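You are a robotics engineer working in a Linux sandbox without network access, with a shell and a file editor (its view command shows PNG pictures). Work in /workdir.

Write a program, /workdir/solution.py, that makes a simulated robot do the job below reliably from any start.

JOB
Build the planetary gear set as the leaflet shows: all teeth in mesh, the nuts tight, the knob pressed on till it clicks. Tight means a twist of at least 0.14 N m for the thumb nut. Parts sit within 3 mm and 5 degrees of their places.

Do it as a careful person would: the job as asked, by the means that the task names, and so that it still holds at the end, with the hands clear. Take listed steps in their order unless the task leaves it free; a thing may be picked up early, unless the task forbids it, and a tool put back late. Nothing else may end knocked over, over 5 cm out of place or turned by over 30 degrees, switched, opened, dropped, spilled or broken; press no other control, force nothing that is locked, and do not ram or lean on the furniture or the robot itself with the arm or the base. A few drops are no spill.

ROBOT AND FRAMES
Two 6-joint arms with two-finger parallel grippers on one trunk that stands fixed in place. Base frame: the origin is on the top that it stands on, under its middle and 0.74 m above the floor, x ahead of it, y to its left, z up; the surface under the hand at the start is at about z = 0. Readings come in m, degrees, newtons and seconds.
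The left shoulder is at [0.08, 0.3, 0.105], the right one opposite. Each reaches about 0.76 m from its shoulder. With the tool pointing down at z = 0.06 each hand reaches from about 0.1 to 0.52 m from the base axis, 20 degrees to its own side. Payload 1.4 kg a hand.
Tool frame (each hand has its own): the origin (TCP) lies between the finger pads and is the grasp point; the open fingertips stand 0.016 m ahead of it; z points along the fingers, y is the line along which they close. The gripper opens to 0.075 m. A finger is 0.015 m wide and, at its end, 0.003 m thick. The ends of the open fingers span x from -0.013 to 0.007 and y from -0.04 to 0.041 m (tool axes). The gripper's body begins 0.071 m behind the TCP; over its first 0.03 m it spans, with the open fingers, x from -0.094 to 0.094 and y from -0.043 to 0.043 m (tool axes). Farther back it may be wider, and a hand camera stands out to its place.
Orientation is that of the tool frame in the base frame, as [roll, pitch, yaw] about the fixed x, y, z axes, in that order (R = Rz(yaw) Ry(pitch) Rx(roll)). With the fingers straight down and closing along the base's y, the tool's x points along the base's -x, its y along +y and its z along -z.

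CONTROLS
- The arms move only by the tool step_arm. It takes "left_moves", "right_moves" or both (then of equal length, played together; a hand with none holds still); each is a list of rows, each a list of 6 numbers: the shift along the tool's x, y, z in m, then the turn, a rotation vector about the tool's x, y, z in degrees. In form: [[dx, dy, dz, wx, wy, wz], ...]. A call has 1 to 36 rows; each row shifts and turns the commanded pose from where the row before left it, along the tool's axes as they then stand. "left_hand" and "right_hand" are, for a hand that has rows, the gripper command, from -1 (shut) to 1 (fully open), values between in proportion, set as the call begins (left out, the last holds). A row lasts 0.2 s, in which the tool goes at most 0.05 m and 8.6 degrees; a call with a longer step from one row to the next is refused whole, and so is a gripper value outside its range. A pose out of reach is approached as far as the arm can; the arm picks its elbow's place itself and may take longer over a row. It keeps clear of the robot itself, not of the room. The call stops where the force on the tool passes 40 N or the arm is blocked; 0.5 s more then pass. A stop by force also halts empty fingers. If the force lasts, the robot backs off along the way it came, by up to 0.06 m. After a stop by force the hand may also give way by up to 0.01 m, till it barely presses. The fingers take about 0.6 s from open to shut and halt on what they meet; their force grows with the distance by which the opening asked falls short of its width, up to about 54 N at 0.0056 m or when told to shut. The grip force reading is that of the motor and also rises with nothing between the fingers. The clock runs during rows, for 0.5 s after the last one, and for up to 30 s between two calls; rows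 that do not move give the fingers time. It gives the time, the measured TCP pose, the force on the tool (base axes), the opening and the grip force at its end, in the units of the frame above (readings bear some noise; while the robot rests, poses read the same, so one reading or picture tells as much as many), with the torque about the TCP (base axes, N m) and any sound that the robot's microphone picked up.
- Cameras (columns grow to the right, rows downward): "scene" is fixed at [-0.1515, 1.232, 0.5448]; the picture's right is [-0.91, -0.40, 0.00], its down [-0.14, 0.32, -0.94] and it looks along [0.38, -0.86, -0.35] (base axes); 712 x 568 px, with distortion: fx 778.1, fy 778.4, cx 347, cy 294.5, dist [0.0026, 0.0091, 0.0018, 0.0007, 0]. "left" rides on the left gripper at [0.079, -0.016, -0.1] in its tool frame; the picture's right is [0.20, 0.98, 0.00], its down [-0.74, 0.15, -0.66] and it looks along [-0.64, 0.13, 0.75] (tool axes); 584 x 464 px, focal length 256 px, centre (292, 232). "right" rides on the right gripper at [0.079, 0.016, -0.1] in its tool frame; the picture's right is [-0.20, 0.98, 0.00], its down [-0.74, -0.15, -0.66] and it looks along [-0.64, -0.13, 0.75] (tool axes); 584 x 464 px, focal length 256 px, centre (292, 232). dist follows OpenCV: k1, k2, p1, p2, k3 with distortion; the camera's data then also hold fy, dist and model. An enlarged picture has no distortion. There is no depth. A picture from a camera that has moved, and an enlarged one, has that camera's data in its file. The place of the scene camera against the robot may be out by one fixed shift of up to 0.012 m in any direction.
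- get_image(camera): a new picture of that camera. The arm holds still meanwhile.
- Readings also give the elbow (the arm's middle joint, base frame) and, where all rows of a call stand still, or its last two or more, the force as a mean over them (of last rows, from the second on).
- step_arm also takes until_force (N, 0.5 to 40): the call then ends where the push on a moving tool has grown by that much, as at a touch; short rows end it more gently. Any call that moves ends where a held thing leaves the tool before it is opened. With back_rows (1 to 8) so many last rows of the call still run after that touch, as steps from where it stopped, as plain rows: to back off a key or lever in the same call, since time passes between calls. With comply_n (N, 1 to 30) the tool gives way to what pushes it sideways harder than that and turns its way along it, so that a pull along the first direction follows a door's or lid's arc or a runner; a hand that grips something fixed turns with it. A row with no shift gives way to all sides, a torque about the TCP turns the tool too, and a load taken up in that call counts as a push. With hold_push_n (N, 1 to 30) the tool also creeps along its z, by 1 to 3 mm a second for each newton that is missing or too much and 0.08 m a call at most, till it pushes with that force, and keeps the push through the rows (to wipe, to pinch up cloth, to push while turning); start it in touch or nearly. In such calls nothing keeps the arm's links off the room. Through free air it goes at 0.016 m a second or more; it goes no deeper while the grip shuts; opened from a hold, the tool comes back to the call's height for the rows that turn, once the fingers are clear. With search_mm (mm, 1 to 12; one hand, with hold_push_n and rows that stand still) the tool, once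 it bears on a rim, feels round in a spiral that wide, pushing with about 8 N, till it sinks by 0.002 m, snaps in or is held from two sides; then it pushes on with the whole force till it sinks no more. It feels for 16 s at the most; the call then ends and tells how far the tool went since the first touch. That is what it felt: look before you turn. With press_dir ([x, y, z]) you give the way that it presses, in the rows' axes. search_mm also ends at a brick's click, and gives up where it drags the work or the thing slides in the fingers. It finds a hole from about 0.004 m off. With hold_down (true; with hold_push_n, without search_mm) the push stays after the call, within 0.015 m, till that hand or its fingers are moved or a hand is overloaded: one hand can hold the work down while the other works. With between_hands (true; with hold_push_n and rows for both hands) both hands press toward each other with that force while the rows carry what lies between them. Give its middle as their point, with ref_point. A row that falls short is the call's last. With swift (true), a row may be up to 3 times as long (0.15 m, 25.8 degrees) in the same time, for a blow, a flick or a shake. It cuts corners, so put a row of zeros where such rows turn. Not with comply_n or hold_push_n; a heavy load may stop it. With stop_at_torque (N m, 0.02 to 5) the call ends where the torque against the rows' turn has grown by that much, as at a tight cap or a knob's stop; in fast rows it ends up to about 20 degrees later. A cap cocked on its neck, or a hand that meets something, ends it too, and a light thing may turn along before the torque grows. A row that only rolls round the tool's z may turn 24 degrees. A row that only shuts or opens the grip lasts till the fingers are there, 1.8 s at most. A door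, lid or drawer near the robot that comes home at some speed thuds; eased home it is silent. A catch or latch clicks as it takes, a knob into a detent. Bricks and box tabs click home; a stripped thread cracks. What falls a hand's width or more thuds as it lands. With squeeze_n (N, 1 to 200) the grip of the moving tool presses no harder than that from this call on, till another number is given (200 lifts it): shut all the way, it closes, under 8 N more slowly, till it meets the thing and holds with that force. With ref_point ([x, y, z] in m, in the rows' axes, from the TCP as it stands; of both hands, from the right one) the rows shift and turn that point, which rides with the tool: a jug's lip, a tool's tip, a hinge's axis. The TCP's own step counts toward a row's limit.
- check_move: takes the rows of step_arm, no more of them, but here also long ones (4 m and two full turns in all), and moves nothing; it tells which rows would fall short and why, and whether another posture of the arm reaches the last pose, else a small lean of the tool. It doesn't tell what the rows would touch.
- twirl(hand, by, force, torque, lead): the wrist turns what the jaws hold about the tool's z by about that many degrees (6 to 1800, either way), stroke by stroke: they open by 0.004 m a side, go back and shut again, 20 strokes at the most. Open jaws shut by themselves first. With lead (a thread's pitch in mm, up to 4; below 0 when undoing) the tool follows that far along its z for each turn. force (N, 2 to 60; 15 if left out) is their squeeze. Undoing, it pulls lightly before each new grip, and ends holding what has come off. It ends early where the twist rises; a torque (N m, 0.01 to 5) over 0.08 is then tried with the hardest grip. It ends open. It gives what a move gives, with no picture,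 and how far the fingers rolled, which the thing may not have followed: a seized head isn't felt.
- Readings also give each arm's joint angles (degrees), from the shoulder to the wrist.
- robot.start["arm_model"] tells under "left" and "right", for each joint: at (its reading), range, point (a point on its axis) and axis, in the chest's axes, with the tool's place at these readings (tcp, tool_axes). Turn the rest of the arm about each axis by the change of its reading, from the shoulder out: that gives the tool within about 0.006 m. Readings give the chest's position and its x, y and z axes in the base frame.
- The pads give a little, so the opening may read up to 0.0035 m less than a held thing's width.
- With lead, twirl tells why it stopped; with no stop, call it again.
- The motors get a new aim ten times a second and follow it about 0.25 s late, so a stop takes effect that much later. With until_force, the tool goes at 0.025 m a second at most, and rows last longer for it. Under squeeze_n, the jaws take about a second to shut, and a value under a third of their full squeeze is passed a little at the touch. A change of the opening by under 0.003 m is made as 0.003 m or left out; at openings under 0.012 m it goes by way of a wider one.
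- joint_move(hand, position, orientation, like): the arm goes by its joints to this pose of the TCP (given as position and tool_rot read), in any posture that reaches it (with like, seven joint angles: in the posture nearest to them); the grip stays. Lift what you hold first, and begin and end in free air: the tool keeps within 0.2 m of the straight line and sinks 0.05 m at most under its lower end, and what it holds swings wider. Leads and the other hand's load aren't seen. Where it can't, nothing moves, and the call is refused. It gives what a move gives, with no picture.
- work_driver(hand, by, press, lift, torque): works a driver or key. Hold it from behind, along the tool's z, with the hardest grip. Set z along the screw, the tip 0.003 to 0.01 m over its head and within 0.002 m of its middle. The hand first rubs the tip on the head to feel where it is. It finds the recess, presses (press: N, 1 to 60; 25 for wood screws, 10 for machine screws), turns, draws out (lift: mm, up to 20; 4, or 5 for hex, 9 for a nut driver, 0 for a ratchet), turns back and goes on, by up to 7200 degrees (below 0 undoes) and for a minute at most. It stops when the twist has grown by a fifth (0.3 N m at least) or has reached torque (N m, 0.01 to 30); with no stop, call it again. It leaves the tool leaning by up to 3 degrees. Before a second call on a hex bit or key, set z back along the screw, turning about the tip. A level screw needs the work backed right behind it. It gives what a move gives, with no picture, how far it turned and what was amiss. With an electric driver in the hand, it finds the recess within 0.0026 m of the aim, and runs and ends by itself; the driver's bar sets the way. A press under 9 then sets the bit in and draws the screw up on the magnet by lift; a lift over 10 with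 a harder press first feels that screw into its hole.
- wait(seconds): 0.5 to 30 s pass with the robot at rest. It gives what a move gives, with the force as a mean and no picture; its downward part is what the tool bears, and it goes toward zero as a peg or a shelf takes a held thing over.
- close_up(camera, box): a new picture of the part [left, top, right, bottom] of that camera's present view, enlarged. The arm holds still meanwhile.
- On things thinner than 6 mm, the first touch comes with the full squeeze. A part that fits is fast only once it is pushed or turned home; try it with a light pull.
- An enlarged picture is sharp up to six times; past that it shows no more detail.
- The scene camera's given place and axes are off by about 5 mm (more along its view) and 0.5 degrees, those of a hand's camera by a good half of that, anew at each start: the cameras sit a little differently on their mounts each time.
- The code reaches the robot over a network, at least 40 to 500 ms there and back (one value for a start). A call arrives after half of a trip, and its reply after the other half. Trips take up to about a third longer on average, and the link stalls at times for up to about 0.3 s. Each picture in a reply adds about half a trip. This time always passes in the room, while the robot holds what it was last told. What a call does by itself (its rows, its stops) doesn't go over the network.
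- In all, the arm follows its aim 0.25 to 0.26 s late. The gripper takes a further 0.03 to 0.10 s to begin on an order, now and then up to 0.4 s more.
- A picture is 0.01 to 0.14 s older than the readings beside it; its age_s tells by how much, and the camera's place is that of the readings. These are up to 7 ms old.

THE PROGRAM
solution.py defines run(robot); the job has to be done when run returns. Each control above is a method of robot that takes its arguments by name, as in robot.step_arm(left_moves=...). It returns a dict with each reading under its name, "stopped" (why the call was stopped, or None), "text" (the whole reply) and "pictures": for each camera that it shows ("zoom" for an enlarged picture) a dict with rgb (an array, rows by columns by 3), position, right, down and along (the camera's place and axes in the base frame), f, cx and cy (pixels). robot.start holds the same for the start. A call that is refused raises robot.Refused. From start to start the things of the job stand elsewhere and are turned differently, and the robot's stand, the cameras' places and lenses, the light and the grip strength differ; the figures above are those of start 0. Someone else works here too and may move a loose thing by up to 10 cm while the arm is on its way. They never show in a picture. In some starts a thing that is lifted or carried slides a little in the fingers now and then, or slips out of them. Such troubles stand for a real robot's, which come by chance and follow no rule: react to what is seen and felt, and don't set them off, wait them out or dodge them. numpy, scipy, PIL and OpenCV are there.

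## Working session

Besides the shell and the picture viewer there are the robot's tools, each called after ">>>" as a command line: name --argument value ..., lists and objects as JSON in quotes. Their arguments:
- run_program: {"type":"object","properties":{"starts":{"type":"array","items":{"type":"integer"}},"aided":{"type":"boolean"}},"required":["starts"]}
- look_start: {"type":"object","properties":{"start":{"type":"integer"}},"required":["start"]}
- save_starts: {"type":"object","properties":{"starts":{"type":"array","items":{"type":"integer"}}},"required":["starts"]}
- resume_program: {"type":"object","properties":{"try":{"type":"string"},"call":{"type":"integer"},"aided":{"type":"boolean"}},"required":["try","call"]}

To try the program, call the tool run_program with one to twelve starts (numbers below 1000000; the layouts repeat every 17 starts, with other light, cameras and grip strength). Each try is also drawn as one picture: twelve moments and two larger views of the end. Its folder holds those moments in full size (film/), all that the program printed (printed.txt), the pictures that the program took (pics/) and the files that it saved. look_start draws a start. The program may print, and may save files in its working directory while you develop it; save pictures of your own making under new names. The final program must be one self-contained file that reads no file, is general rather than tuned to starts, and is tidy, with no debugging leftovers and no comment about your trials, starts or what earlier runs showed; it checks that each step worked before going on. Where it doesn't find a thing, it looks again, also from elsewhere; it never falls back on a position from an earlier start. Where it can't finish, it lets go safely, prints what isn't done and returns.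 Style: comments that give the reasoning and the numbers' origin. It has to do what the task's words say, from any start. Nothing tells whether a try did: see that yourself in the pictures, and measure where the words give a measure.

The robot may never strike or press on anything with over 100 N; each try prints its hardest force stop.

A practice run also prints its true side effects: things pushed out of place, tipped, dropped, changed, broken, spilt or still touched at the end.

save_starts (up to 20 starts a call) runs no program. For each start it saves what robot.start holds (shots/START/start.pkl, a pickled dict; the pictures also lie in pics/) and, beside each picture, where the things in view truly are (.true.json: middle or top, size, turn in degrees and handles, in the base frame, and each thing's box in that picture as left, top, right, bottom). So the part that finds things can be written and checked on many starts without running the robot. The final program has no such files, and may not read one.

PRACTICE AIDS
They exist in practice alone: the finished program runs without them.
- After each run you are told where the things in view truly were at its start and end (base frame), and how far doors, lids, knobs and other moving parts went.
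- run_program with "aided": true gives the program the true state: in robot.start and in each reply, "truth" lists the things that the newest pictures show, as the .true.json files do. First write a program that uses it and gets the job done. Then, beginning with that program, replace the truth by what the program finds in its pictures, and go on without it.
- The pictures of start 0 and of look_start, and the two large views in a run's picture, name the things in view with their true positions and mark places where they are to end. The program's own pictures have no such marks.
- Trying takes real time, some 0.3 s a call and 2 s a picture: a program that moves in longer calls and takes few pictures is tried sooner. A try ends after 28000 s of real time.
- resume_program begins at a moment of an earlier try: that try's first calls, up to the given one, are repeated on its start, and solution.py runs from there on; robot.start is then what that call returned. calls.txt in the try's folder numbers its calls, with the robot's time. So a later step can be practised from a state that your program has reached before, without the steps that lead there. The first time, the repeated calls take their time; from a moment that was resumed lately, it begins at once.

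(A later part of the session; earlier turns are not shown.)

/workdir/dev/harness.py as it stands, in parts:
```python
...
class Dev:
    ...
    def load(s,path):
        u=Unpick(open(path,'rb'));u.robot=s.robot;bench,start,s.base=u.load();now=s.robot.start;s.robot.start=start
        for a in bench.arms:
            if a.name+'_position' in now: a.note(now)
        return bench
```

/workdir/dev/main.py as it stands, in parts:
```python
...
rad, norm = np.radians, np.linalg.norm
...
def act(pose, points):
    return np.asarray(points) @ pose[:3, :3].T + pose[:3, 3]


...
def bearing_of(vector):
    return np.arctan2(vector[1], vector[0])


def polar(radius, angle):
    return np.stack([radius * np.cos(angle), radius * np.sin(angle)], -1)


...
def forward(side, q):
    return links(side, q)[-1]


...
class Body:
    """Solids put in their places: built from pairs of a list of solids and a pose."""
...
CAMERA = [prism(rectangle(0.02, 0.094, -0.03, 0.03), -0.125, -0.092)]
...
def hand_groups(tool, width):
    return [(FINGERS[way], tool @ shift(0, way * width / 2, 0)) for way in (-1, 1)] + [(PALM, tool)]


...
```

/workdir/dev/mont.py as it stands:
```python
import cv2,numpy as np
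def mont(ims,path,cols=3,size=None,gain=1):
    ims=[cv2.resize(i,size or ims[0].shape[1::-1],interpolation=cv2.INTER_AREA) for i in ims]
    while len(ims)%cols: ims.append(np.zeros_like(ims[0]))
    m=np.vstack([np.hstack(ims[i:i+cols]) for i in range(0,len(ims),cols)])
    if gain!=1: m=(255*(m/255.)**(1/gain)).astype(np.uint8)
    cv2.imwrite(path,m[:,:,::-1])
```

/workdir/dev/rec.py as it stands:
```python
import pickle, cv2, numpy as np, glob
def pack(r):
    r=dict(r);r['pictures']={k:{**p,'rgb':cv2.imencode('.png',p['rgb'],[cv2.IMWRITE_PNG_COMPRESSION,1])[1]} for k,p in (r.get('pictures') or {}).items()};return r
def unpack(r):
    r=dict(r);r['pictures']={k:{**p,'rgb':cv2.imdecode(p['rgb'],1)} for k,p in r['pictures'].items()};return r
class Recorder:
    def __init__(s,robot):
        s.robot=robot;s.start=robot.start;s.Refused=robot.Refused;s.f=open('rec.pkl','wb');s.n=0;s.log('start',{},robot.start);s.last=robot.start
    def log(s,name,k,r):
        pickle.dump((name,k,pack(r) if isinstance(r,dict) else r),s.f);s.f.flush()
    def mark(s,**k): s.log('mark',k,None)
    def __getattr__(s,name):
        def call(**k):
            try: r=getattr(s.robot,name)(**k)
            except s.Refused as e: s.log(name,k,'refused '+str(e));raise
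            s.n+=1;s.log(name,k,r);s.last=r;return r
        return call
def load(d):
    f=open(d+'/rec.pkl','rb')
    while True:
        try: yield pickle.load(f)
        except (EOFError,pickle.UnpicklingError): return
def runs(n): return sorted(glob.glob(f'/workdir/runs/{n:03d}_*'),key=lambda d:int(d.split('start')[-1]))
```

>>> run_program --starts '[52,53,54,55,56,57,58,59,60,61,62,63]' --aided false

```text
start 52: the program ran to its end; ended at 1870 s after 1041 calls; force stops 0; side effects: none; picture: runs/030_start52/film.png
truly, at the start (base frame, m): gear stand middle [0.463, -0.307, 0.038], turned -46.0 degrees; sealed bearing middle [0.221, -0.179, 0.004], turned 16.0 degrees; planet gear middle [0.285, -0.241, 0.011], turned -33.0 degrees; sun gear middle [0.298, -0.126, 0.019], turned 164.0 degrees; long spacer middle [0.439, -0.12, 0.013], turned 83.0 degrees; short spacer middle [0.159, -0.271, 0.004], turned -176.0 degrees; sealed bearing middle [0.385, -0.078, 0.004], turned 89.0 degrees; ring gear middle [0.823, -0.399, 0.009], turned -176.0 degrees; planet gear middle [0.366, 0.089, 0.011], turned -140.0 degrees; long spacer middle [0.377, -0.387, 0.013], turned 61.0 degrees; short spacer middle [0.361, -0.253, 0.004], turned -8.0 degrees; sealed bearing middle [0.38, -0.157, 0.004], turned 13.0 degrees; planet gear middle [0.099, -0.134, 0.011], turned -143.0 degrees; long spacer middle [0.685, -0.431, 0.013], turned 170.0 degrees; carrier plate middle [0.287, -0.495, 0.004], turned 143.0 degrees; thumb nut middle [0.476, -0.478, 0.007], turned -177.0 degrees
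truly, at the end (base frame, m): gear stand middle [0.462, -0.307, 0.038], turned -46.0 degrees; planet gear middle [0.428, -0.298, 0.033], turned -44.0 degrees; sun gear middle [0.462, -0.307, 0.041], turned 43.0 degrees; long spacer middle [0.471, -0.343, 0.042], turned -57.0 degrees; ring gear middle [0.462, -0.308, 0.031], turned 172.0 degrees; planet gear middle [0.471, -0.342, 0.033], turned 160.0 degrees; long spacer middle [0.428, -0.297, 0.042], turned 88.0 degrees; planet gear middle [0.488, -0.283, 0.033], turned -148.0 degrees; long spacer middle [0.488, -0.282, 0.042], turned -105.0 degrees; carrier plate middle [0.464, -0.316, 0.059], turned -166.0 degrees; thumb nut middle [0.488, -0.282, 0.071], turned -142.0 degrees; thumb nut middle [0.471, -0.342, 0.071], turned 162.0 degrees; thumb nut middle [0.428, -0.297, 0.071], turned -133.0 degrees; hand knob middle [0.462, -0.307, 0.073], turned 14.0 degrees; leaflet middle [-0.191, 0.573, 0.133], turned -48.0 degrees; leaflet middle [0.121, 0.864, 0.133], turned 135.0 degrees
done
calls 1041 real 4520 cpu 165

start 53: the program ran to its end; ended at 3078 s after 1829 calls; force stops 0; side effects: none; picture: runs/030_start53/film.png
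truly, at the start (base frame, m): gear stand middle [0.446, -0.383, 0.038], turned -48.0 degrees; short spacer middle [0.331, -0.106, 0.004], turned -27.0 degrees; sealed bearing middle [0.356, -0.507, 0.004], turned -44.0 degrees; planet gear middle [0.12, -0.207, 0.011], turned 122.0 degrees; sun gear middle [0.211, -0.212, 0.019], turned -54.0 degrees; long spacer middle [0.273, -0.46, 0.013], turned -59.0 degrees; short spacer middle [0.377, -0.287, 0.004], turned -77.0 degrees; sealed bearing middle [0.193, -0.123, 0.004], turned -26.0 degrees; ring gear middle [0.615, -0.499, 0.009], turned -44.0 degrees; planet gear middle [0.302, 0.019, 0.011], turned -84.0 degrees; long spacer middle [0.319, -0.438, 0.013], turned 14.0 degrees; short spacer middle [0.558, -0.293, 0.004], turned -21.0 degrees; sealed bearing middle [0.466, -0.212, 0.004], turned -83.0 degrees; planet gear middle [0.304, -0.299, 0.011], turned 65.0 degrees; long spacer middle [0.452, -0.545, 0.013], turned 131.0 degrees; carrier plate middle [0.522, -0.678, 0.004], turned 150.0 degrees
truly, at the end (base frame, m): gear stand middle [0.446, -0.383, 0.038], turned -48.0 degrees; planet gear middle [0.453, -0.418, 0.033], turned 42.0 degrees; sun gear middle [0.446, -0.383, 0.041], turned -47.0 degrees; long spacer middle [0.473, -0.359, 0.042], turned 134.0 degrees; ring gear middle [0.447, -0.383, 0.031], turned -25.0 degrees; planet gear middle [0.412, -0.372, 0.033], turned -166.0 degrees; long spacer middle [0.412, -0.372, 0.042], turned -49.0 degrees; planet gear middle [0.473, -0.359, 0.033], turned 141.0 degrees; long spacer middle [0.453, -0.419, 0.042], turned -22.0 degrees; carrier plate middle [0.448, -0.391, 0.059], turned -168.0 degrees; thumb nut middle [0.473, -0.359, 0.071],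 turned 57.0 degrees; thumb nut middle [0.749, -0.634, 0.007], turned 168.0 degrees; thumb nut middle [0.412, -0.371, 0.071], turned -59.0 degrees; hand knob middle [0.138, -0.347, 0.021], turned 127.0 degrees; leaflet middle [-0.167, 0.512, 0.133], turned -43.0 degrees; leaflet middle [0.121, 0.793, 0.133], turned 135.0 degrees
Trying again: the planet gear lies badly in the fingers
Trying again: the right arm can't look there
Trying again: the right arm can't reach
Trying again: no bearing where it was seen
Trying again: no bearing where it was seen
Trying again: no long spacer where it was seen
FAILED at 17 thumb nut it did not work out in 16 tries
calls 1829 real 4217 cpu 350

start 54: the program ran to its end; ended at 1436 s after 889 calls; force stops 0; side effects: none; picture: runs/030_start54/film.png
truly, at the start (base frame, m): gear stand middle [0.336, -0.434, 0.038], turned 64.0 degrees; short spacer middle [0.216, -0.054, 0.004], turned -173.0 degrees; sealed bearing middle [0.272, -0.012, 0.004], turned 36.0 degrees; planet gear middle [0.082, -0.121, 0.011], turned -13.0 degrees; sun gear middle [0.491, -0.061, 0.019], turned -121.0 degrees; long spacer middle [0.283, -0.208, 0.013], turned 167.0 degrees; short spacer middle [0.37, -0.192, 0.004], turned 2.0 degrees; sealed bearing middle [0.334, -0.268, 0.004], turned 99.0 degrees; ring gear middle [0.426, -0.652, 0.009], turned 161.0 degrees; planet gear middle [0.144, -0.201, 0.011], turned -61.0 degrees; long spacer middle [0.13, -0.454, 0.013], turned 42.0 degrees; short spacer middle [0.304, -0.113, 0.004], turned 111.0 degrees; sealed bearing middle [0.508, 0.017, 0.004], turned -110.0 degrees; planet gear middle [0.42, -0.187, 0.011], turned -84.0 degrees; long spacer middle [0.407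, -0.247, 0.013], turned 148.0 degrees; carrier plate middle [0.152, -0.369, 0.004], turned 92.0 degrees
truly, at the end (base frame, m): gear stand middle [0.336, -0.434, 0.038], turned 64.0 degrees; planet gear middle [0.338, -0.47, 0.033], turned -108.0 degrees; sun gear middle [0.336, -0.434, 0.041], turned -146.0 degrees; long spacer middle [0.339, -0.47, 0.042], turned 113.0 degrees; ring gear middle [0.337, -0.435, 0.031], turned -104.0 degrees; planet gear middle [0.304, -0.418, 0.033], turned -109.0 degrees; long spacer middle [0.304, -0.418, 0.042], turned 79.0 degrees; sealed bearing middle [0.366, -0.414, 0.025], turned -135.0 degrees; planet gear middle [0.366, -0.414, 0.033], turned -135.0 degrees; carrier plate middle [0.328, -0.429, 0.059], turned 64.0 degrees; thumb nut middle [0.304, -0.418, 0.071], turned -11.0 degrees; thumb nut middle [0.338, -0.47, 0.071], turned 109.0 degrees; thumb nut middle [0.366, -0.414, 0.071], turned -111.0 degrees; hand knob middle [0.336, -0.434, 0.073], turned -176.0 degrees; new hotend middle [0.071, 0.555, 0.011], turned -90.0 degrees; purple tray middle [0.19, 0.425, 0.014], turned -93.0 degrees
done
calls 889 real 3864 cpu 125

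start 55: the program ran to its end; ended at 1839 s after 1059 calls; force stops 0; side effects: none; picture: runs/030_start55/film.png
truly, at the start (base frame, m): gear stand middle [0.324, -0.179, 0.038], turned -45.0 degrees; sealed bearing middle [0.448, -0.065, 0.004], turned 166.0 degrees; planet gear middle [0.16, 0.064, 0.011], turned 100.0 degrees; sun gear middle [0.061, 0.057, 0.019], turned 10.0 degrees; long spacer middle [0.347, 0.017, 0.013], turned -146.0 degrees; short spacer middle [0.155, -0.131, 0.004], turned -97.0 degrees; sealed bearing middle [0.285, -0.047, 0.004], turned -125.0 degrees; ring gear middle [0.703, -0.347, 0.009], turned 22.0 degrees; planet gear middle [0.068, -0.087, 0.011], turned -30.0 degrees; long spacer middle [0.162, -0.028, 0.013], turned -157.0 degrees; short spacer middle [0.239, 0.177, 0.004], turned -124.0 degrees; sealed bearing middle [0.001, -0.118, 0.004], turned -59.0 degrees; planet gear middle [0.142, 0.226, 0.011], turned 171.0 degrees; carrier plate middle [0.47, -0.376, 0.004], turned -114.0 degrees; thumb nut middle [0.465, -0.245, 0.007], turned -127.0 degrees; thumb nut middle [0.421, -0.274, 0.007], turned 113.0 degrees
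truly, at the end (base frame, m): gear stand middle [0.323, -0.179, 0.038], turned -45.0 degrees; planet gear middle [0.289, -0.169, 0.033], turned 34.0 degrees; sun gear middle [0.323, -0.179, 0.041], turned 77.0 degrees; long spacer middle [0.333, -0.214, 0.042], turned -95.0 degrees; ring gear middle [0.323, -0.178, 0.031], turned 117.0 degrees; planet gear middle [0.349, -0.153, 0.033], turned -68.0 degrees; long spacer middle [0.289, -0.169, 0.042], turned 160.0 degrees; planet gear middle [0.333, -0.213, 0.033], turned 35.0 degrees; long spacer middle [0.349, -0.153, 0.042], turned -132.0 degrees; carrier plate middle [0.325, -0.187, 0.059], turned -166.0 degrees; thumb nut middle [0.333, -0.214, 0.071], turned -125.0 degrees; thumb nut middle [0.289, -0.17, 0.071], turned 110.0 degrees; thumb nut middle [0.349, -0.153, 0.071], turned 29.0 degrees; hand knob middle [0.323, -0.179, 0.073], turned 75.0 degrees
done
calls 1059 real 4168 cpu 162

start 56: the program ran to its end; ended at 2036 s after 1736 calls; force stops 0; side effects: none; picture: runs/030_start56/film.png
truly, at the start (base frame, m): gear stand middle [0.416, -0.268, 0.038], turned -43.0 degrees; short spacer middle [0.484, -0.142, 0.004], turned 146.0 degrees; sealed bearing middle [0.28, -0.15, 0.004], turned 178.0 degrees; planet gear middle [0.133, -0.207, 0.011], turned -112.0 degrees; long spacer middle [0.557, -0.305, 0.013], turned 70.0 degrees; short spacer middle [0.314, -0.077, 0.004], turned -154.0 degrees; sealed bearing middle [0.245, -0.189, 0.004], turned 91.0 degrees; ring gear middle [0.77, -0.479, 0.009], turned 31.0 degrees; planet gear middle [0.321, -0.435, 0.011], turned -2.0 degrees; long spacer middle [0.514, -0.164, 0.013], turned 7.0 degrees; short spacer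 middle [0.203, -0.325, 0.004], turned -1.0 degrees; sealed bearing middle [0.583, -0.268, 0.004], turned -163.0 degrees; planet gear middle [0.38, -0.11, 0.011], turned 131.0 degrees; long spacer middle [0.387, -0.405, 0.013], turned 150.0 degrees; carrier plate middle [0.643, -0.63, 0.004], turned 88.0 degrees; thumb nut middle [0.713, -0.354, 0.007], turned 166.0 degrees
truly, at the end (base frame, m): gear stand middle [0.416, -0.268, 0.038], turned -43.0 degrees; planet gear middle [0.441, -0.242, 0.033], turned -111.0 degrees; sun gear middle [0.416, -0.268, 0.041], turned 30.0 degrees; long spacer middle [0.426, -0.302, 0.042], turned 99.0 degrees; ring gear middle [0.416, -0.268, 0.031], turned 36.0 degrees; planet gear middle [0.381, -0.259, 0.033], turned 19.0 degrees; long spacer middle [0.381, -0.259, 0.042], turned -114.0 degrees; planet gear middle [0.426, -0.302, 0.033], turned 96.0 degrees; long spacer middle [0.441, -0.242, 0.042], turned 166.0 degrees; carrier plate middle [0.643, -0.63, 0.004], turned 88.0 degrees; thumb nut middle [0.713, -0.354, 0.007], turned 166.0 degrees; thumb nut middle [0.524, -0.353, 0.007], turned -25.0 degrees; thumb nut middle [0.313, -0.477, 0.007], turned 46.0 degrees; hand knob middle [0.243, -0.098, 0.021], turned 146.0 degrees; leaflet middle [-0.204, 0.599, 0.133], turned -44.0 degrees; leaflet middle [0.121, 0.864, 0.133], turned 135.0 degrees
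FAILED at 14 carrier it did not work out in 16 tries
calls 1736 real 2376 cpu 369

start 57: the program ran to its end; ended at 1890 s after 1147 calls; force stops 0; side effects: none; picture: runs/030_start57/film.png
truly, at the start (base frame, m): gear stand middle [0.38, -0.3, 0.038], turned -42.0 degrees; short spacer middle [0.292, -0.197, 0.004], turned 113.0 degrees; sealed bearing middle [0.16, 0.055, 0.004], turned 36.0 degrees; planet gear middle [0.237, -0.084, 0.011], turned -41.0 degrees; sun gear middle [0.22, 0.028, 0.019], turned -48.0 degrees; long spacer middle [0.457, -0.455, 0.013], turned -26.0 degrees; short spacer middle [0.471, -0.407, 0.004], turned -36.0 degrees; sealed bearing middle [0.119, -0.061, 0.004], turned 167.0 degrees; ring gear middle [0.652, -0.437, 0.009], turned -144.0 degrees; planet gear middle [0.217, -0.165, 0.011], turned 30.0 degrees; long spacer middle [0.332, -0.45, 0.013], turned 172.0 degrees; short spacer middle [0.539, -0.397, 0.004], turned -66.0 degrees; sealed bearing middle [0.253, -0.348, 0.004], turned -70.0 degrees; planet gear middle [0.134, -0.368, 0.011], turned 20.0 degrees; long spacer middle [0.451, -0.159, 0.013], turned -155.0 degrees; carrier plate middle [0.416, -0.576, 0.004], turned -178.0 degrees
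truly, at the end (base frame, m): gear stand middle [0.38, -0.3, 0.038], turned -42.0 degrees; planet gear middle [0.345, -0.293, 0.033], turned -82.0 degrees; sun gear middle [0.38, -0.3, 0.041], turned 177.0 degrees; long spacer middle [0.392, -0.335, 0.042], turned 68.0 degrees; ring gear middle [0.381, -0.3, 0.031], turned 20.0 degrees; planet gear middle [0.404, -0.273, 0.033], turned -5.0 degrees; long spacer middle [0.404, -0.273, 0.042], turned -156.0 degrees; planet gear middle [0.392, -0.334, 0.033], turned 23.0 degrees; long spacer middle [0.345, -0.293, 0.042], turned -122.0 degrees; carrier plate middle [0.383, -0.309, 0.059], turned -162.0 degrees; thumb nut middle [0.391, -0.335, 0.071], turned 43.0 degrees; thumb nut middle [0.404, -0.274, 0.071], turned 53.0 degrees; thumb nut middle [0.345, -0.293, 0.071], turned 73.0 degrees; hand knob middle [0.38, -0.3, 0.073], turned 109.0 degrees; leaflet middle [-0.238, 0.575, 0.133], turned -45.0 degrees; leaflet middle [0.05, 0.864, 0.133], turned 135.0 degrees
Trying again: no short spacer where it was seen
Trying again: the planet gear has to be taken another way
Trying again: the planet gear has to be taken another way
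done
calls 1147 real 4162 cpu 164

start 58: the program ran to its end; ended at 1633 s after 973 calls; force stops 0; side effects: none; picture: runs/030_start58/film.png
truly, at the start (base frame, m): gear stand middle [0.372, 0.195, 0.038], turned 176.0 degrees; short spacer middle [0.186, 0.04, 0.004], turned -61.0 degrees; sealed bearing middle [0.188, 0.299, 0.004], turned 151.0 degrees; planet gear middle [0.385, 0.343, 0.011], turned -97.0 degrees; sun gear middle [0.423, 0.595, 0.019], turned -83.0 degrees; long spacer middle [0.281, 0.048, 0.013], turned 82.0 degrees; short spacer middle [0.151, 0.169, 0.004], turned -89.0 degrees; ring gear middle [0.408, -0.209, 0.009], turned 14.0 degrees; long spacer middle [0.17, 0.095, 0.013], turned -95.0 degrees; short spacer middle [0.312, 0.538, 0.004], turned 98.0 degrees; sealed bearing middle [0.437, 0.479, 0.004], turned 30.0 degrees; planet gear middle [0.268, 0.335, 0.011], turned 108.0 degrees; long spacer middle [0.487, -0.038, 0.013], turned -114.0 degrees; carrier plate middle [0.354, 0.025, 0.004], turned -97.0 degrees; thumb nut middle [0.225, 0.164, 0.007], turned 73.0 degrees; thumb nut middle [0.231, 0.226, 0.007], turned 65.0 degrees
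truly, at the end (base frame, m): gear stand middle [0.372, 0.195, 0.038], turned 176.0 degrees; planet gear middle [0.342, 0.215, 0.033], turned -133.0 degrees; sun gear middle [0.371, 0.195, 0.041], turned 12.0 degrees; ring gear middle [0.373, 0.196, 0.031], turned 120.0 degrees; planet gear middle [0.37, 0.16, 0.033], turned 102.0 degrees; long spacer middle [0.369, 0.159, 0.042], turned -68.0 degrees; sealed bearing middle [0.342, 0.215, 0.025], turned 41.0 degrees; planet gear middle [0.404, 0.212, 0.033], turned 75.0 degrees; long spacer middle [0.342, 0.216, 0.042], turned -87.0 degrees; carrier plate middle [0.38, 0.2, 0.059], turned -64.0 degrees; thumb nut middle [0.404, 0.211, 0.071], turned 96.0 degrees; thumb nut middle [0.369, 0.159, 0.071], turned 97.0 degrees; thumb nut middle [0.342, 0.215, 0.071], turned -69.0 degrees; hand knob middle [0.371, 0.195, 0.073], turned 131.0 degrees
Trying again: no short spacer where it was seen
done
calls 973 real 4203 cpu 147

start 59: the program ran to its end; ended at 1809 s after 1200 calls; force stops 0; side effects: none; picture: runs/030_start59/film.png
truly, at the start (base frame, m): gear stand middle [0.398, -0.385, 0.038], turned 34.0 degrees; short spacer middle [0.388, -0.192, 0.004], turned 48.0 degrees; sealed bearing middle [0.225, -0.163, 0.004], turned 139.0 degrees; planet gear middle [0.175, -0.341, 0.011], turned 54.0 degrees; sun gear middle [0.071, -0.149, 0.019], turned -156.0 degrees; long spacer middle [0.48, -0.151, 0.013], turned -32.0 degrees; short spacer middle [0.264, -0.291, 0.004], turned -87.0 degrees; sealed bearing middle [0.52, -0.26, 0.004], turned 44.0 degrees; ring gear middle [0.712, -0.446, 0.009], turned -41.0 degrees; planet gear middle [0.469, -0.225, 0.011], turned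 -48.0 degrees; long spacer middle [0.31, -0.245, 0.013], turned -32.0 degrees; short spacer middle [0.537, -0.424, 0.004], turned 8.0 degrees; sealed bearing middle [0.341, -0.174, 0.004], turned 132.0 degrees; planet gear middle [0.416, -0.125, 0.011], turned -3.0 degrees; long spacer middle [0.479, -0.512, 0.013], turned -9.0 degrees; carrier plate middle [0.533, -0.611, 0.004], turned -99.0 degrees
truly, at the end (base frame, m): gear stand middle [0.398, -0.385, 0.038], turned 34.0 degrees; planet gear middle [0.379, -0.355, 0.033], turned 78.0 degrees; sun gear middle [0.398, -0.385, 0.041], turned 132.0 degrees; ring gear middle [0.4, -0.385, 0.031], turned -16.0 degrees; planet gear middle [0.434, -0.382, 0.033], turned -127.0 degrees; long spacer middle [0.434, -0.382, 0.042], turned -59.0 degrees; planet gear middle [0.383, -0.417, 0.033], turned -48.0 degrees; long spacer middle [0.383, -0.417, 0.042], turned -112.0 degrees; carrier plate middle [0.407, -0.383, 0.059], turned -86.0 degrees; thumb nut middle [0.378, -0.355, 0.071], turned -47.0 degrees; thumb nut middle [0.434, -0.382, 0.071], turned -75.0 degrees; thumb nut middle [0.383, -0.417, 0.071], turned -156.0 degrees; hand knob middle [0.398, -0.385, 0.073], turned 3.0 degrees; leaflet middle [-0.193, 0.597, 0.133], turned -44.0 degrees; leaflet middle [0.121, 0.864, 0.133], turned 135.0 degrees; purple tray middle [-0.166, 0.152, 0.014], turned -48.0 degrees
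Trying again: no short spacer where it was seen
Trying again: the fingers do not get down round the sun gear
Trying again: no long spacer where it was seen
Trying again: no long spacer where it was seen
done
calls 1200 real 4742 cpu 190

start 60: the program ran to its end; ended at 1603 s after 1292 calls; force stops 0; side effects: none; picture: runs/030_start60/film.png
truly, at the start (base frame, m): gear stand middle [0.187, -0.414, 0.038], turned 66.0 degrees; short spacer middle [0.267, -0.528, 0.004], turned -11.0 degrees; sealed bearing middle [0.436, -0.293, 0.004], turned 124.0 degrees; sun gear middle [0.376, -0.16, 0.019], turned -76.0 degrees; long spacer middle [0.357, -0.43, 0.013], turned -160.0 degrees; sealed bearing middle [0.433, -0.391, 0.004], turned 61.0 degrees; ring gear middle [0.749, -0.456, 0.009], turned 20.0 degrees; planet gear middle [0.313, -0.306, 0.011], turned 152.0 degrees; long spacer middle [0.469, -0.451, 0.013], turned -91.0 degrees; short spacer middle [0.358, -0.227, 0.004], turned -17.0 degrees; sealed bearing middle [0.215, -0.027, 0.004], turned -90.0 degrees; planet gear middle [0.213, -0.134, 0.011], turned -166.0 degrees; long spacer middle [0.461, -0.534, 0.013], turned -90.0 degrees; carrier plate middle [0.568, -0.553, 0.004], turned -107.0 degrees; thumb nut middle [0.577, -0.425, 0.007], turned -6.0 degrees; thumb nut middle [0.469, -0.347, 0.007], turned -130.0 degrees
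truly, at the end (base frame, m): gear stand middle [0.187, -0.414, 0.038], turned 66.0 degrees; planet gear middle [0.155, -0.399, 0.033], turned 167.0 degrees; sun gear middle [0.187, -0.414, 0.041], turned -95.0 degrees; long spacer middle [0.154, -0.4, 0.042], turned -159.0 degrees; ring gear middle [0.188, -0.413, 0.031], turned -10.0 degrees; planet gear middle [0.217, -0.393, 0.033], turned 116.0 degrees; long spacer middle [0.191, -0.45, 0.042], turned -57.0 degrees; planet gear middle [0.191, -0.45, 0.033], turned 118.0 degrees; long spacer middle [0.217, -0.393, 0.042], turned 168.0 degrees; carrier plate middle [0.194, -0.408, 0.059], turned -54.0 degrees; thumb nut middle [0.216, -0.393, 0.071], turned 11.0 degrees; thumb nut middle [0.191, -0.45, 0.071], turned -124.0 degrees; thumb nut middle [0.154, -0.4, 0.071], turned 96.0 degrees; hand knob middle [0.187, -0.414, 0.073], turned -84.0 degrees; leaflet middle [-0.238, 0.505, 0.133], turned -45.0 degrees; leaflet middle [0.05, 0.793, 0.133], turned 135.0 degrees
done
calls 1292 real 4192 cpu 164

start 61: the program ran to its end; ended at 1663 s after 998 calls; force stops 0; side effects: none; picture: runs/030_start61/film.png
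truly, at the start (base frame, m): gear stand middle [0.349, -0.331, 0.038], turned -47.0 degrees; short spacer middle [0.209, -0.275, 0.004], turned 26.0 degrees; sealed bearing middle [0.415, -0.22, 0.004], turned 90.0 degrees; planet gear middle [0.178, -0.121, 0.011], turned -2.0 degrees; sun gear middle [0.019, -0.09, 0.019], turned 30.0 degrees; long spacer middle [0.616, -0.542, 0.013], turned 16.0 degrees; short spacer middle [0.103, -0.051, 0.004], turned -112.0 degrees; sealed bearing middle [0.217, -0.378, 0.004], turned 48.0 degrees; ring gear middle [0.663, -0.426, 0.009], turned -28.0 degrees; planet gear middle [0.312, -0.132, 0.011], turned -10.0 degrees; long spacer middle [0.464, -0.559, 0.013], turned 161.0 degrees; short spacer middle [0.444, -0.498, 0.004], turned -96.0 degrees; sealed bearing middle [0.165, -0.256, 0.004], turned 8.0 degrees; planet gear middle [0.259, -0.072, 0.011], turned -95.0 degrees; long spacer middle [0.43, -0.414, 0.013], turned 65.0 degrees; carrier plate middle [0.231, -0.484, 0.004], turned 55.0 degrees
truly, at the end (base frame, m): gear stand middle [0.349, -0.33, 0.038], turned -46.0 degrees; planet gear middle [0.375, -0.305, 0.033], turned -63.0 degrees; sun gear middle [0.348, -0.33, 0.041], turned 65.0 degrees; long spacer middle [0.357, -0.365, 0.042], turned 28.0 degrees; ring gear middle [0.35, -0.331, 0.031], turned -42.0 degrees; planet gear middle [0.314, -0.32, 0.033], turned -35.0 degrees; long spacer middle [0.314, -0.32, 0.042], turned -171.0 degrees; planet gear middle [0.357, -0.364, 0.033], turned -137.0 degrees; long spacer middle [0.375, -0.304, 0.042], turned 77.0 degrees; carrier plate middle [0.351, -0.339, 0.059], turned -166.0 degrees; thumb nut middle [0.357, -0.365, 0.071], turned 44.0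 degrees; thumb nut middle [0.375, -0.305, 0.071], turned 109.0 degrees; thumb nut middle [0.314, -0.32, 0.071], turned 169.0 degrees; hand knob middle [0.348, -0.33, 0.073], turned -76.0 degrees; leaflet middle [-0.273, 0.54, 0.133], turned -45.0 degrees; leaflet middle [0.015, 0.828, 0.133], turned 135.0 degrees
done
calls 998 real 3980 cpu 163

start 62: the program ran to its end; ended at 1873 s after 1061 calls; force stops 0; side effects: none; picture: runs/030_start62/film.png
truly, at the start (base frame, m): gear stand middle [0.31, 0.164, 0.038], turned -97.0 degrees; short spacer middle [0.429, 0.22, 0.004], turned 124.0 degrees; sealed bearing middle [0.407, 0.279, 0.004], turned -174.0 degrees; planet gear middle [0.458, 0.528, 0.011], turned 19.0 degrees; sun gear middle [0.34, 0.515, 0.019], turned -22.0 degrees; long spacer middle [0.182, 0.172, 0.013], turned -161.0 degrees; short spacer middle [0.445, 0.078, 0.004], turned -42.0 degrees; sealed bearing middle [0.365, 0.434, 0.004], turned -56.0 degrees; ring gear middle [0.39, -0.171, 0.009], turned 170.0 degrees; planet gear middle [0.403, 0.348, 0.011], turned -108.0 degrees; long spacer middle [0.265, -0.132, 0.013], turned -51.0 degrees; short spacer middle [0.449, 0.162, 0.004], turned -167.0 degrees; sealed bearing middle [0.262, 0.387, 0.004], turned 108.0 degrees; planet gear middle [0.243, 0.322, 0.011], turned 96.0 degrees; carrier plate middle [0.124, -0.126, 0.004], turned 7.0 degrees; thumb nut middle [0.299, 0.026, 0.007], turned 149.0 degrees
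truly, at the end (base frame, m): gear stand middle [0.31, 0.164, 0.038], turned -97.0 degrees; short spacer middle [0.346, 0.159, 0.018], turned 151.0 degrees; sealed bearing middle [0.296, 0.197, 0.025], turned -133.0 degrees; planet gear middle [0.289, 0.135, 0.033], turned -125.0 degrees; sun gear middle [0.309, 0.164, 0.041], turned -71.0 degrees; long spacer middle [0.346, 0.159, 0.042], turned -122.0 degrees; short spacer middle [0.288, 0.135, 0.018], turned 14.0 degrees; sealed bearing middle [0.346, 0.16, 0.025], turned -104.0 degrees; ring gear middle [0.311, 0.163, 0.031], turned 167.0 degrees; planet gear middle [0.296, 0.196, 0.033], turned -155.0 degrees; long spacer middle [0.289, 0.135, 0.042], turned 96.0 degrees; short spacer middle [0.296, 0.197, 0.018], turned -63.0 degrees; planet gear middle [0.346, 0.16, 0.033], turned 53.0 degrees; long spacer middle [0.296, 0.197, 0.042], turned -70.0 degrees; carrier plate middle [0.306, 0.172, 0.059], turned 23.0 degrees; thumb nut middle [0.345, 0.16, 0.071], turned 164.0 degrees
Trying again: no bearing where it was seen
done
calls 1061 real 4635 cpu 167

start 63: the program ran to its end; ended at 2313 s after 1704 calls; force stops 0; side effects: none; picture: runs/030_start63/film.png
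truly, at the start (base frame, m): gear stand middle [0.431, -0.287, 0.038], turned -40.0 degrees; short spacer middle [0.373, -0.388, 0.004], turned -138.0 degrees; sealed bearing middle [0.254, -0.201, 0.004], turned -87.0 degrees; planet gear middle [0.227, -0.01, 0.011], turned -131.0 degrees; sun gear middle [0.394, -0.133, 0.019], turned -60.0 degrees; long spacer middle [0.505, -0.553, 0.013], turned -154.0 degrees; short spacer middle [0.463, -0.065, 0.004], turned 79.0 degrees; sealed bearing middle [0.035, -0.11, 0.004], turned 30.0 degrees; ring gear middle [0.744, -0.402, 0.009], turned -105.0 degrees; planet gear middle [0.278, -0.066, 0.011], turned 159.0 degrees; long spacer middle [0.236, -0.293, 0.013], turned -84.0 degrees; short spacer middle [0.17, -0.282, 0.004], turned 101.0 degrees; sealed bearing middle [0.185, 0.024, 0.004], turned -141.0 degrees; planet gear middle [0.102, 0.059, 0.011], turned 30.0 degrees; long spacer middle [0.406, -0.417, 0.013], turned 113.0 degrees; carrier plate middle [0.68, -0.574, 0.004], turned -129.0 degrees
truly, at the end (base frame, m): gear stand middle [0.431, -0.286, 0.038], turned -39.0 degrees; planet gear middle [0.396, -0.28, 0.033], turned 166.0 degrees; sun gear middle [0.431, -0.286, 0.041], turned -24.0 degrees; long spacer middle [0.444, -0.319, 0.042], turned -136.0 degrees; ring gear middle [0.432, -0.285, 0.031], turned -105.0 degrees; planet gear middle [0.453, -0.258, 0.033], turned 119.0 degrees; long spacer middle [0.453, -0.257, 0.042], turned -80.0 degrees; planet gear middle [0.444, -0.319, 0.033], turned 17.0 degrees; long spacer middle [0.396, -0.279, 0.042], turned 147.0 degrees; carrier plate middle [0.68, -0.574, 0.004], turned -129.0 degrees; thumb nut middle [0.342, -0.431, 0.007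], turned -23.0 degrees; thumb nut middle [0.288, -0.491, 0.007], turned 178.0 degrees; thumb nut middle [0.596, -0.228, 0.007], turned -148.0 degrees; hand knob middle [0.495, -0.15, 0.021], turned 33.0 degrees; leaflet middle [-0.207, 0.618, 0.133], turned -44.0 degrees; leaflet middle [0.086, 0.899, 0.133], turned 135.0 degrees
Trying again: the bearing has to be taken another way
FAILED at 14 carrier it did not work out in 16 tries
calls 1704 real 2422 cpu 388
```

```bash
cd /workdir/runs; for s in 56 63; do echo == $s; grep -n -A14 "job 14" 030_start$s/log.txt | cut -c1-260; ls 030_start$s | grep state | sort -V | tail -2; done; echo == 53; grep -A12 "job 17" 030_start53/log.txt | cut -c1-260;  ls 030_start53 | grep state | sort -V | tail -1; cat /workdir/dev/ld.py
```

```text
== 56
323:608 ######## job 14 carrier t 764 real 1.23e+03
324-661 things [('thumb', [414, -471], 8.39), ('knob', [238, -100], 10.34), ('long ', [549, -312], 1.87), ('thumb', [514, -360], 6.42), ('thumb', [702, -364], 3.23), ('long ', [184, -554], 0.65), ('carri', [640, -644], 2.12), ('short', [659, -608], 0.21), ('lo
325-661 ==== pick thumb nut right [ 413.8 -470.8] r 0.393 tilt 0
326-663 sight thumb nut [-1.  -0.1  0.8] z 0.754 q0.73 n215 #140
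327-665 sight thumb nut [-0.3  0.4  0.4] z 1.2 q0.73 n215 #141
328-669 at grasp [-0.6 -0.6 -0. ] [-1.4  0.4 -1.1]
329-670 closed 24 [-0.1 -0.8 -0.1] [ 2.4 -1.   0.1]
330-672 held thumb nut [ 0.1 -0.4 -0.2] lean 1.77 slid 0.682 [ 0.1 -0.4 -0.2] 1.9 q0.69 n192 #142
331-672 ==== put down thumb nut [ 299.5 -480.2    0.3]
332-674 held thumb nut [ 0. -0. -0.] lean 0.493 slid 0.641 [-0.1 -0.1  0.1] 1.03 q0.65 n192 #143
333-677   sink 20.8 owed 2.82 [-0.1 -0.1  1.9]
334-678   sink 20 owed 14 [ 2.  -1.7 10.7]
335-734 things [('knob', [238, -99], 12.62), ('long ', [549, -312], 1.87), ('thumb', [514, -360], 7.68), ('thumb', [702, -364], 3.93), ('long ', [186, -554], 0.85), ('carri', [640, -643], 2.64), ('short', [659, -609], 0.28), ('long ', [151, -515], 0.46), ('sho
336-838 things [('knob', [238, -100], 16.81), ('long ', [549, -312], 1.87), ('thumb', [514, -360], 9.03), ('thumb', [702, -364], 4.64), ('long ', [187, -554], 1.03), ('carri', [640, -643], 3.18), ('short', [659, -609], 0.28), ('long ', [151, -515], 0.46), ('sh
337-841 look #144
state585.pkl
state608.pkl
== 63
305:596 ######## job 14 carrier t 858 real 1.22e+03
306-649 things [('thumb', [266, -501], 9.21), ('knob', [489, -165], 8.3), ('thumb', [496, -431], 6.93), ('thumb', [584, -248], 3.87), ('carri', [650, -595], 2.81), ('short', [615, -606], 0.31)]
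307-649 ==== pick thumb nut right [ 495.8 -431.3] r 0.455 tilt 0
308-651 sight thumb nut [ 1.  -0.6  1.2] z 1.16 q0.71 n217 #135
309-653 sight thumb nut [-0.7 -0.8  0.3] z 1.49 q0.71 n217 #136
310-654 at grasp [-0.6  0.8  0.6] [ 2.4  0.  -0.7]
311-655 closed 24.6 [-1.2  0.4  0.6] [-0.7  0.2 -0. ]
312-657 held thumb nut [ 0.2 -0.3 -0.2] lean 0.784 slid 0.675 [ 0.2 -0.3 -0.2] 0.878 q0.66 n191 #137
313-657 ==== put down thumb nut [ 319.7 -440.1   -0.4]
314-659 held thumb nut [ 0.  -0.1  0.2] lean 1.61 slid 0.674 [ 0.3  0.  -0.1] 2.11 q0.64 n192 #138
315-661   sink 18.5 owed 0.533 [-0.2  0.4  0.7]
316-662   sink 15.9 owed 9.92 [ 2.3 -1.4  9.1]
317-770 things [('thumb', [266, -501], 12.24), ('knob', [488, -165], 11.45), ('thumb', [584, -248], 5.53), ('carri', [650, -595], 3.45), ('short', [615, -606], 0.4), ('thumb', [321, -442], 13.09), ('beari', [656, -562], 0.12)]
318-773 look #139
319-773 things [('thumb', [266, -501], 12.24), ('knob', [488, -165], 11.45), ('thumb', [584, -248], 6.3), ('carri', [650, -595], 3.45), ('short', [615, -606], 0.4), ('thumb', [321, -442], 13.09), ('beari', [656, -562], 0.12)]
state571.pkl
state596.pkl
== 53
885 ######## job 17 thumb nut t 1.62e+03 real 3.04e+03
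886 ==== rake thumb nut [ 743.6 -637.7] 0.1 [64.  0.] 1
888 sight thumb nut [3.7 0.5 6.2] z 6.21 q0.93 n217 #181
891 sight thumb nut [ 1.8 -0.7  1.3] z 7.5 q0.74 n163 #182
891 TROUBLE the right arm can't reach
945 things [('knob', [132, -350], 13.78), ('beari', [352, -2], 0.52), ('long ', [162, -55], 1.32), ('long ', [175, -594], 0.86), ('long ', [399, 21], 0.46), ('beari', [293, -15], 0.28), ('long ', [414, 182], 0.42), ('long ', [380, -238], 0.17), ('long ', [249,
947 ==== pick bearing right [ 554.5 -677.3] r 0.622 tilt 40
949 sight bearing [30.7  0.8  4.3] z 4.29 q0.00 n179 #183
950 sight bearing [35.9  1.   4.3] z 4.26 q0.00 n179 #184
954 look #185
957 look #186
957 things [('knob', [132, -350], 13.78), ('beari', [352, -2], 0.52), ('long ', [162, -55], 1.32), ('long ', [175, -594], 0.86), ('long ', [399, 21], 0.46), ('beari', [293, -15], 0.28), ('long ', [414, 182], 0.42), ('long ', [380, -238], 0.17), ('long ', [249,
957 TROUBLE no bearing where it was seen
state885.pkl
from harness import *
from rec import *
from main import *
class R: pass
def bench(path):
    u=Unpick(open(path,'rb'));u.robot=R();b,start,n=u.load();u.robot.start=start;return b
if __name__=='__main__':
  b=bench('/workdir/runs/018_start14/state158.pkl');a=b.arms[0];n=0
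  for name,k,r in load('/workdir/runs/018_start14'):
    if name in('mark','start'): continue
    n+=1
    if n in(155,173,174,175,197):
        a.note(r);T=inv(a.pose)@b.stand
        print(n,a.width,'posts tops in tool',[(act(T,[*p,POST_TOP])*1e3).round().tolist() for p in POSTS],'F',a.pose[:3,:3].T@a.force,'T',a.pose[:3,:3].T@a.torque)
```

```bash
cd /workdir/runs; grep -l "rake thumb" */log.txt; for f in $(grep -l "rake thumb" */log.txt | grep -v 030_); do echo $f; grep -A9 "rake thumb" $f | cut -c1-200 | head -34; done; cat /workdir/dev/show.py | head -20
```

```text
027_start28/log.txt
030_start53/log.txt
027_start28/log.txt
645 ==== rake thumb nut [138.5 292.2] 0.1 [25.  0.] 1
647 sight thumb nut [-6.3 -1.7  1.1] z 1.11 q0.81 n217 #157
649 sight thumb nut [ 0.1 -0.5  0.4] z 1.49 q0.73 n206 #158
651   sink 9.19 owed 1.19 [ 0.1 -0.1  2.1]
652   sink 8.41 owed 10.6 [ 2.1  1.2 13.2]
653 raked [ 97.   -9.5 -12.5] [-0.3  0.5  0.3]
657 look #159
660 look #160
660 things [('knob', [153, 516], 5.13), ('thumb', [136, 290], 0.89)]
713 things [('knob', [153, 516], 8.1), ('thumb', [140, 293], 10.61)]
import sys,glob,cv2
from mont import mont
d=glob.glob('/workdir/runs/*'+sys.argv[1])[-1] if not sys.argv[1].startswith('/') else sys.argv[1]
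ks=[]
for a in sys.argv[2].split(','):
    ks+=list(range(int(a.split('-')[0]),int(a.split('-')[-1])+1))
ims=[]
for k in ks:
    for f in glob.glob(d+'/fits/%03d_*'%k):
        im=cv2.resize(cv2.imread(f)[:,:,::-1],(584,464));cv2.putText(im,f.split('/')[-1][:-4],(4,20),0,.7,(255,255,0),2);ims.append(im)
c=int(sys.argv[3]) if len(sys.argv)>3 else 3
mont(ims,'/workdir/dev/a.png',c,size=(min(584,1600//c),min(464,1271//c)),gain=1.4)
```

```bash
cd /workdir/dev; cat > hook.py <<'E'
from main import *
import sys
def lowpoly(corners,zc):
    # slice of a convex solid below zc, as 2D points
    P=[c for c in corners if c[2]<=zc]
    for a in corners:
        for b in corners:
            if a[2]<zc<b[2]: P.append(a+(b-a)*(zc-a[2])/(b[2]-a[2]))
    return np.array(P)[:,:2] if P else None
res=[]
side=-1
for width in (0,0.075):
  B=Body(*hand_groups(np.eye(4),width)[2:],(CAMERA,np.eye(4)));bulk=np.vstack(B.corners)
  F=Body(*hand_groups(np.eye(4),width)[:2]).corners
  for pitch in range(-10,50,3):
    for yaw in range(-60,61,5):
      for roll in range(-115,116,10):
        lo,hi=0.5,1.9
        def cfg(q1): return np.array([0,q1,rad(26),rad(pitch)-q1-rad(26)+np.pi/2,rad(90+yaw),rad(roll)])
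        def low(q1):
            T=forward(side,cfg(q1));return min(act(T,f)[:4,2].min() for f in F)
        q1=1.45
        for _ in range(4): q1+=(low(q1)-0.004)/0.5
        T=forward(side,cfg(q1))
        if act(T,bulk)[:,2].min()<0.004 or min(act(T,f)[:,2].min() for f in F)<0.003: continue
        for f in F:
            P=lowpoly(act(T,f),0.0135)
            if P is None: continue
            P=P-(0.06,-0.3)
            res.append((width,pitch,yaw,roll,P))
print(len(res))
for al in (10,15,20,25,30,40,50):
    best=[]
    for w,p,y,r,P in res:
        b=bearing_of(P[norm(P,axis=1).argmax()])
        for s in (1,-1):
            n=polar(1,b+s*rad(90+al));k=(P@n).argmax();c=P[k]+0.0126*n
            best.append((round(norm(c),4),w,p,y,r,s))
    print(al,sorted(best,reverse=True)[:2],max(b for b in best if b[1]==0))
E
python3 hook.py
```

```text
5152
10 [(np.float64(0.7451), 0.075, 20, 10, 65, -1), (np.float64(0.7451), 0.075, 20, -10, -65, 1)] (np.float64(0.744), 0, 32, 15, 95, 1)
15 [(np.float64(0.7437), 0.075, 20, 15, 65, -1), (np.float64(0.7437), 0.075, 20, -15, -65, 1)] (np.float64(0.743), 0, 32, 15, 95, 1)
20 [(np.float64(0.7419), 0, 32, 15, 95, 1), (np.float64(0.7419), 0, 32, -15, -95, -1)] (np.float64(0.7419), 0, 32, 15, 95, 1)
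25 [(np.float64(0.7409), 0, 32, 15, 95, 1), (np.float64(0.7409), 0, 32, -15, -95, -1)] (np.float64(0.7409), 0, 32, 15, 95, 1)
30 [(np.float64(0.7399), 0, 32, 15, 95, 1), (np.float64(0.7399), 0, 32, -15, -95, -1)] (np.float64(0.7399), 0, 32, 15, 95, 1)
40 [(np.float64(0.7381), 0, 32, 15, 95, 1), (np.float64(0.7381), 0, 32, -15, -95, -1)] (np.float64(0.7381), 0, 32, 15, 95, 1)
50 [(np.float64(0.7365), 0, 32, 15, 95, 1), (np.float64(0.7365), 0, 32, -15, -95, -1)] (np.float64(0.7365), 0, 32, 15, 95, 1)
```

```bash
cd /workdir/dev; python3 show.py 030_start53 181-186 3; python3 - <<'E'
import pickle,numpy as np
L=pickle.load(open('/workdir/dev/layouts.pkl','rb'))
print(type(L));k=2;print(L[k])
E
```

```text
<class 'dict'>
{'stand': array([[ 0.66913061,  0.74314483,  0.        ,  0.446     ],
       [-0.74314483,  0.66913061,  0.        , -0.383     ],
       [ 0.        ,  0.        ,  1.        ,  0.        ],
       [ 0.        ,  0.        ,  0.        ,  1.        ]]), 'leaflet': array([[ 0.62932039, -0.77714596,  0.        ,  0.65265093],
       [ 0.77714596,  0.62932039,  0.        , -0.30978195],
       [ 0.        ,  0.        ,  1.        ,  0.        ],
       [ 0.        ,  0.        ,  0.        ,  1.        ]]), 'things': [('short spacer', array([[ 0.89100652,  0.4539905 ,  0.        ,  0.331     ],
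       [-0.4539905 ,  0.89100652,  0.        , -0.106     ],
       [ 0.        ,  0.        ,  1.        ,  0.        ],
       [ 0.        ,  0.        ,  0.        ,  1.        ]])), ('bearing', array([[ 0.7193398 ,  0.69465837,  0.        ,  0.356     ],
       [-0.69465837,  0.7193398 ,  0.        , -0.507     ],
       [ 0.        ,  0.        ,  1.        ,  0.        ],
       [ 0.        ,  0.        ,  0.        ,  1.        ]])), ('planet gear', array([[-0.52991926, -0.8480481 ,  0.        ,  0.12      ],
       [ 0.8480481 , -0.52991926,  0.        , -0.207     ],
       [ 0.        ,  0.        ,  1.        ,  0.        ],
       [ 0.        ,  0.        ,  0.        ,  1.        ]])), ('sun gear', array([[ 0.58778525,  0.80901699,  0.        ,  0.211     ],
       [-0.80901699,  0.58778525,  0.        , -0.212     ],
       [ 0.        ,  0.        ,  1.        ,  0.        ],
       [ 0.        ,  0.        ,  0.        ,  1.        ]])), ('long spacer', array([[ 0.51503807,  0.8571673 ,  0.        ,  0.273     ],
       [-0.8571673 ,  0.51503807,  0.        , -0.46      ],
       [ 0.        ,  0.        ,  1.        ,  0.        ],
       [ 0.        ,  0.        ,  0.        ,  1.        ]])), ('short spacer', array([[ 0.22495105,  0.97437006,  0.        ,  0.377     ],
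       [-0.97437006,  0.22495105,  0.        , -0.287     ],
       [ 0.        ,  0.        ,  1.        ,  0.        ],
       [ 0.        ,  0.        ,  0.        ,  1.        ]])), ('bearing', array([[ 0.89879405,  0.43837115,  0.        ,  0.193     ],
       [-0.43837115,  0.89879405,  0.        , -0.123     ],
       [ 0.        ,  0.        ,  1.        ,  0.        ],
       [ 0.        ,  0.        ,  0.        ,  1.        ]])), ('ring gear', array([[ 0.7193398 ,  0.69465837,  0.        ,  0.615     ],
       [-0.69465837,  0.7193398 ,  0.        , -0.499     ],
       [ 0.        ,  0.        ,  1.        ,  0.        ],
       [ 0.        ,  0.        ,  0.        ,  1.        ]])), ('planet gear', array([[ 0.10452846,  0.9945219 ,  0.        ,  0.302     ],
       [-0.9945219 ,  0.10452846,  0.        ,  0.019     ],
       [ 0.        ,  0.        ,  1.        ,  0.        ],
       [ 0.        ,  0.        ,  0.        ,  1.        ]])), ('long spacer', array([[ 0.97029573, -0.2419219 ,  0.        ,  0.319     ],
       [ 0.2419219 ,  0.97029573,  0.        , -0.438     ],
       [ 0.        ,  0.        ,  1.        ,  0.        ],
       [ 0.        ,  0.        ,  0.        ,  1.        ]])), ('short spacer', array([[ 0.93358043,  0.35836795,  0.        ,  0.558     ],
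       [-0.35836795,  0.93358043,  0.        , -0.293     ],
       [ 0.        ,  0.        ,  1.        ,  0.        ],
       [ 0.        ,  0.        ,  0.        ,  1.        ]])), ('bearing', array([[ 0.12186934,  0.99254615,  0.        ,  0.466     ],
       [-0.99254615,  0.12186934,  0.        , -0.212     ],
       [ 0.        ,  0.        ,  1.        ,  0.        ],
       [ 0.        ,  0.        ,  0.        ,  1.        ]])), ('planet gear', array([[ 0.42261826, -0.90630779,  0.        ,  0.304     ],
       [ 0.90630779,  0.42261826,  0.        , -0.299     ],
       [ 0.        ,  0.        ,  1.        ,  0.        ],
       [ 0.        ,  0.        ,  0.        ,  1.        ]])), ('long spacer', array([[-0.65605903, -0.75470958,  0.        ,  0.452     ],
       [ 0.75470958, -0.65605903,  0.        , -0.545     ],
       [ 0.        ,  0.        ,  1.        ,  0.        ],
       [ 0.        ,  0.        ,  0.        ,  1.        ]])), ('carrier', array([[-0.8660254, -0.5      ,  0.       ,  0.522    ],
       [ 0.5      , -0.8660254,  0.       , -0.678    ],
       [ 0.       ,  0.       ,  1.       ,  0.       ],
       [ 0.       ,  0.       ,  0.       ,  1.       ]])), ('thumb nut', array([[ 1.        ,  0.        ,  0.        ,  0.47476302],
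       [ 0.        ,  1.        ,  0.        , -0.59957093],
       [ 0.        ,  0.        ,  1.        ,  0.        ],
       [ 0.        ,  0.        ,  0.        ,  1.        ]])), ('thumb nut', array([[ 1.        ,  0.        ,  0.        ,  0.57543209],
       [ 0.        ,  1.        ,  0.        , -0.33505683],
       [ 0.        ,  0.        ,  1.        ,  0.        ],
       [ 0.        ,  0.        ,  0.        ,  1.        ]])), ('thumb nut', array([[ 1.        ,  0.        ,  0.        ,  0.74853427],
       [ 0.        ,  1.        ,  0.        , -0.62944651],
       [ 0.        ,  0.        ,  1.        ,  0.        ],
       [ 0.        ,  0.        ,  0.        ,  1.        ]])), ('knob', array([[ 1.        ,  0.        ,  0.        ,  0.13216245],
       [ 0.        ,  1.        ,  0.        , -0.35111084],
       [ 0.        ,  0.        ,  1.        ,  0.        ],
       [ 0.        ,  0.        ,  0.        ,  1.        ]]))], 'table': array([[[0.        , 0.        , 0.        ],
        [0.        , 0.        , 0.        ],
        [0.        , 0.        , 0.        ],
        ...,
        [0.        , 0.        , 0.        ],
        [0.        , 0.        , 0.        ],
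        [0.        , 0.        , 0.        ]],

       [[0.        , 0.        , 0.        ],
        [0.        , 0.        , 0.        ],
        [0.        , 0.        , 0.        ],
        ...,
        [0.        , 0.        , 0.        ],
        [0.        , 0.        , 0.        ],
        [0.        , 0.        , 0.        ]],

       [[0.        , 0.        , 0.        ],
        [0.        , 0.        , 0.        ],
        [0.        , 0.        , 0.        ],
        ...,
        [0.        , 0.        , 0.        ],
        [0.        , 0.        , 0.        ],
        [0.        , 0.        , 0.        ]],

       ...,

       [[0.11729833, 0.01971349, 0.        ],
        [0.11842783, 0.01990423, 0.        ],
        [0.11956615, 0.02009698, 0.        ],
        ...,
        [0.12161701, 0.        , 0.04719597],
        [0.12045289, 0.        , 0.04670194],
        [0.11929788, 0.        , 0.04621252]],

       [[0.11589135, 0.01956521, 0.        ],
        [0.11700088, 0.01975383, 0.        ],
        [0.08240923, 0.01994441, 0.        ],
        ...,
        [0.12014198, 0.        , 0.04664138],
        [0.11899855, 0.        , 0.04615611],
        [0.11786398, 0.        , 0.04567532]],

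       [[0.07999188, 0.01941786, 0.02841859],
        [0.08070894, 0.01960438, 0.        ],
        [0.08143091, 0.01979283, 0.0290315 ],
        ...,
        [0.11868662, 0.        , 0.03959478],
        [0.11756351, 0.        , 0.04561687],
        [0.11644901, 0.        , 0.04514455]]],
      shape=(260, 400, 3), dtype=float32)}
```

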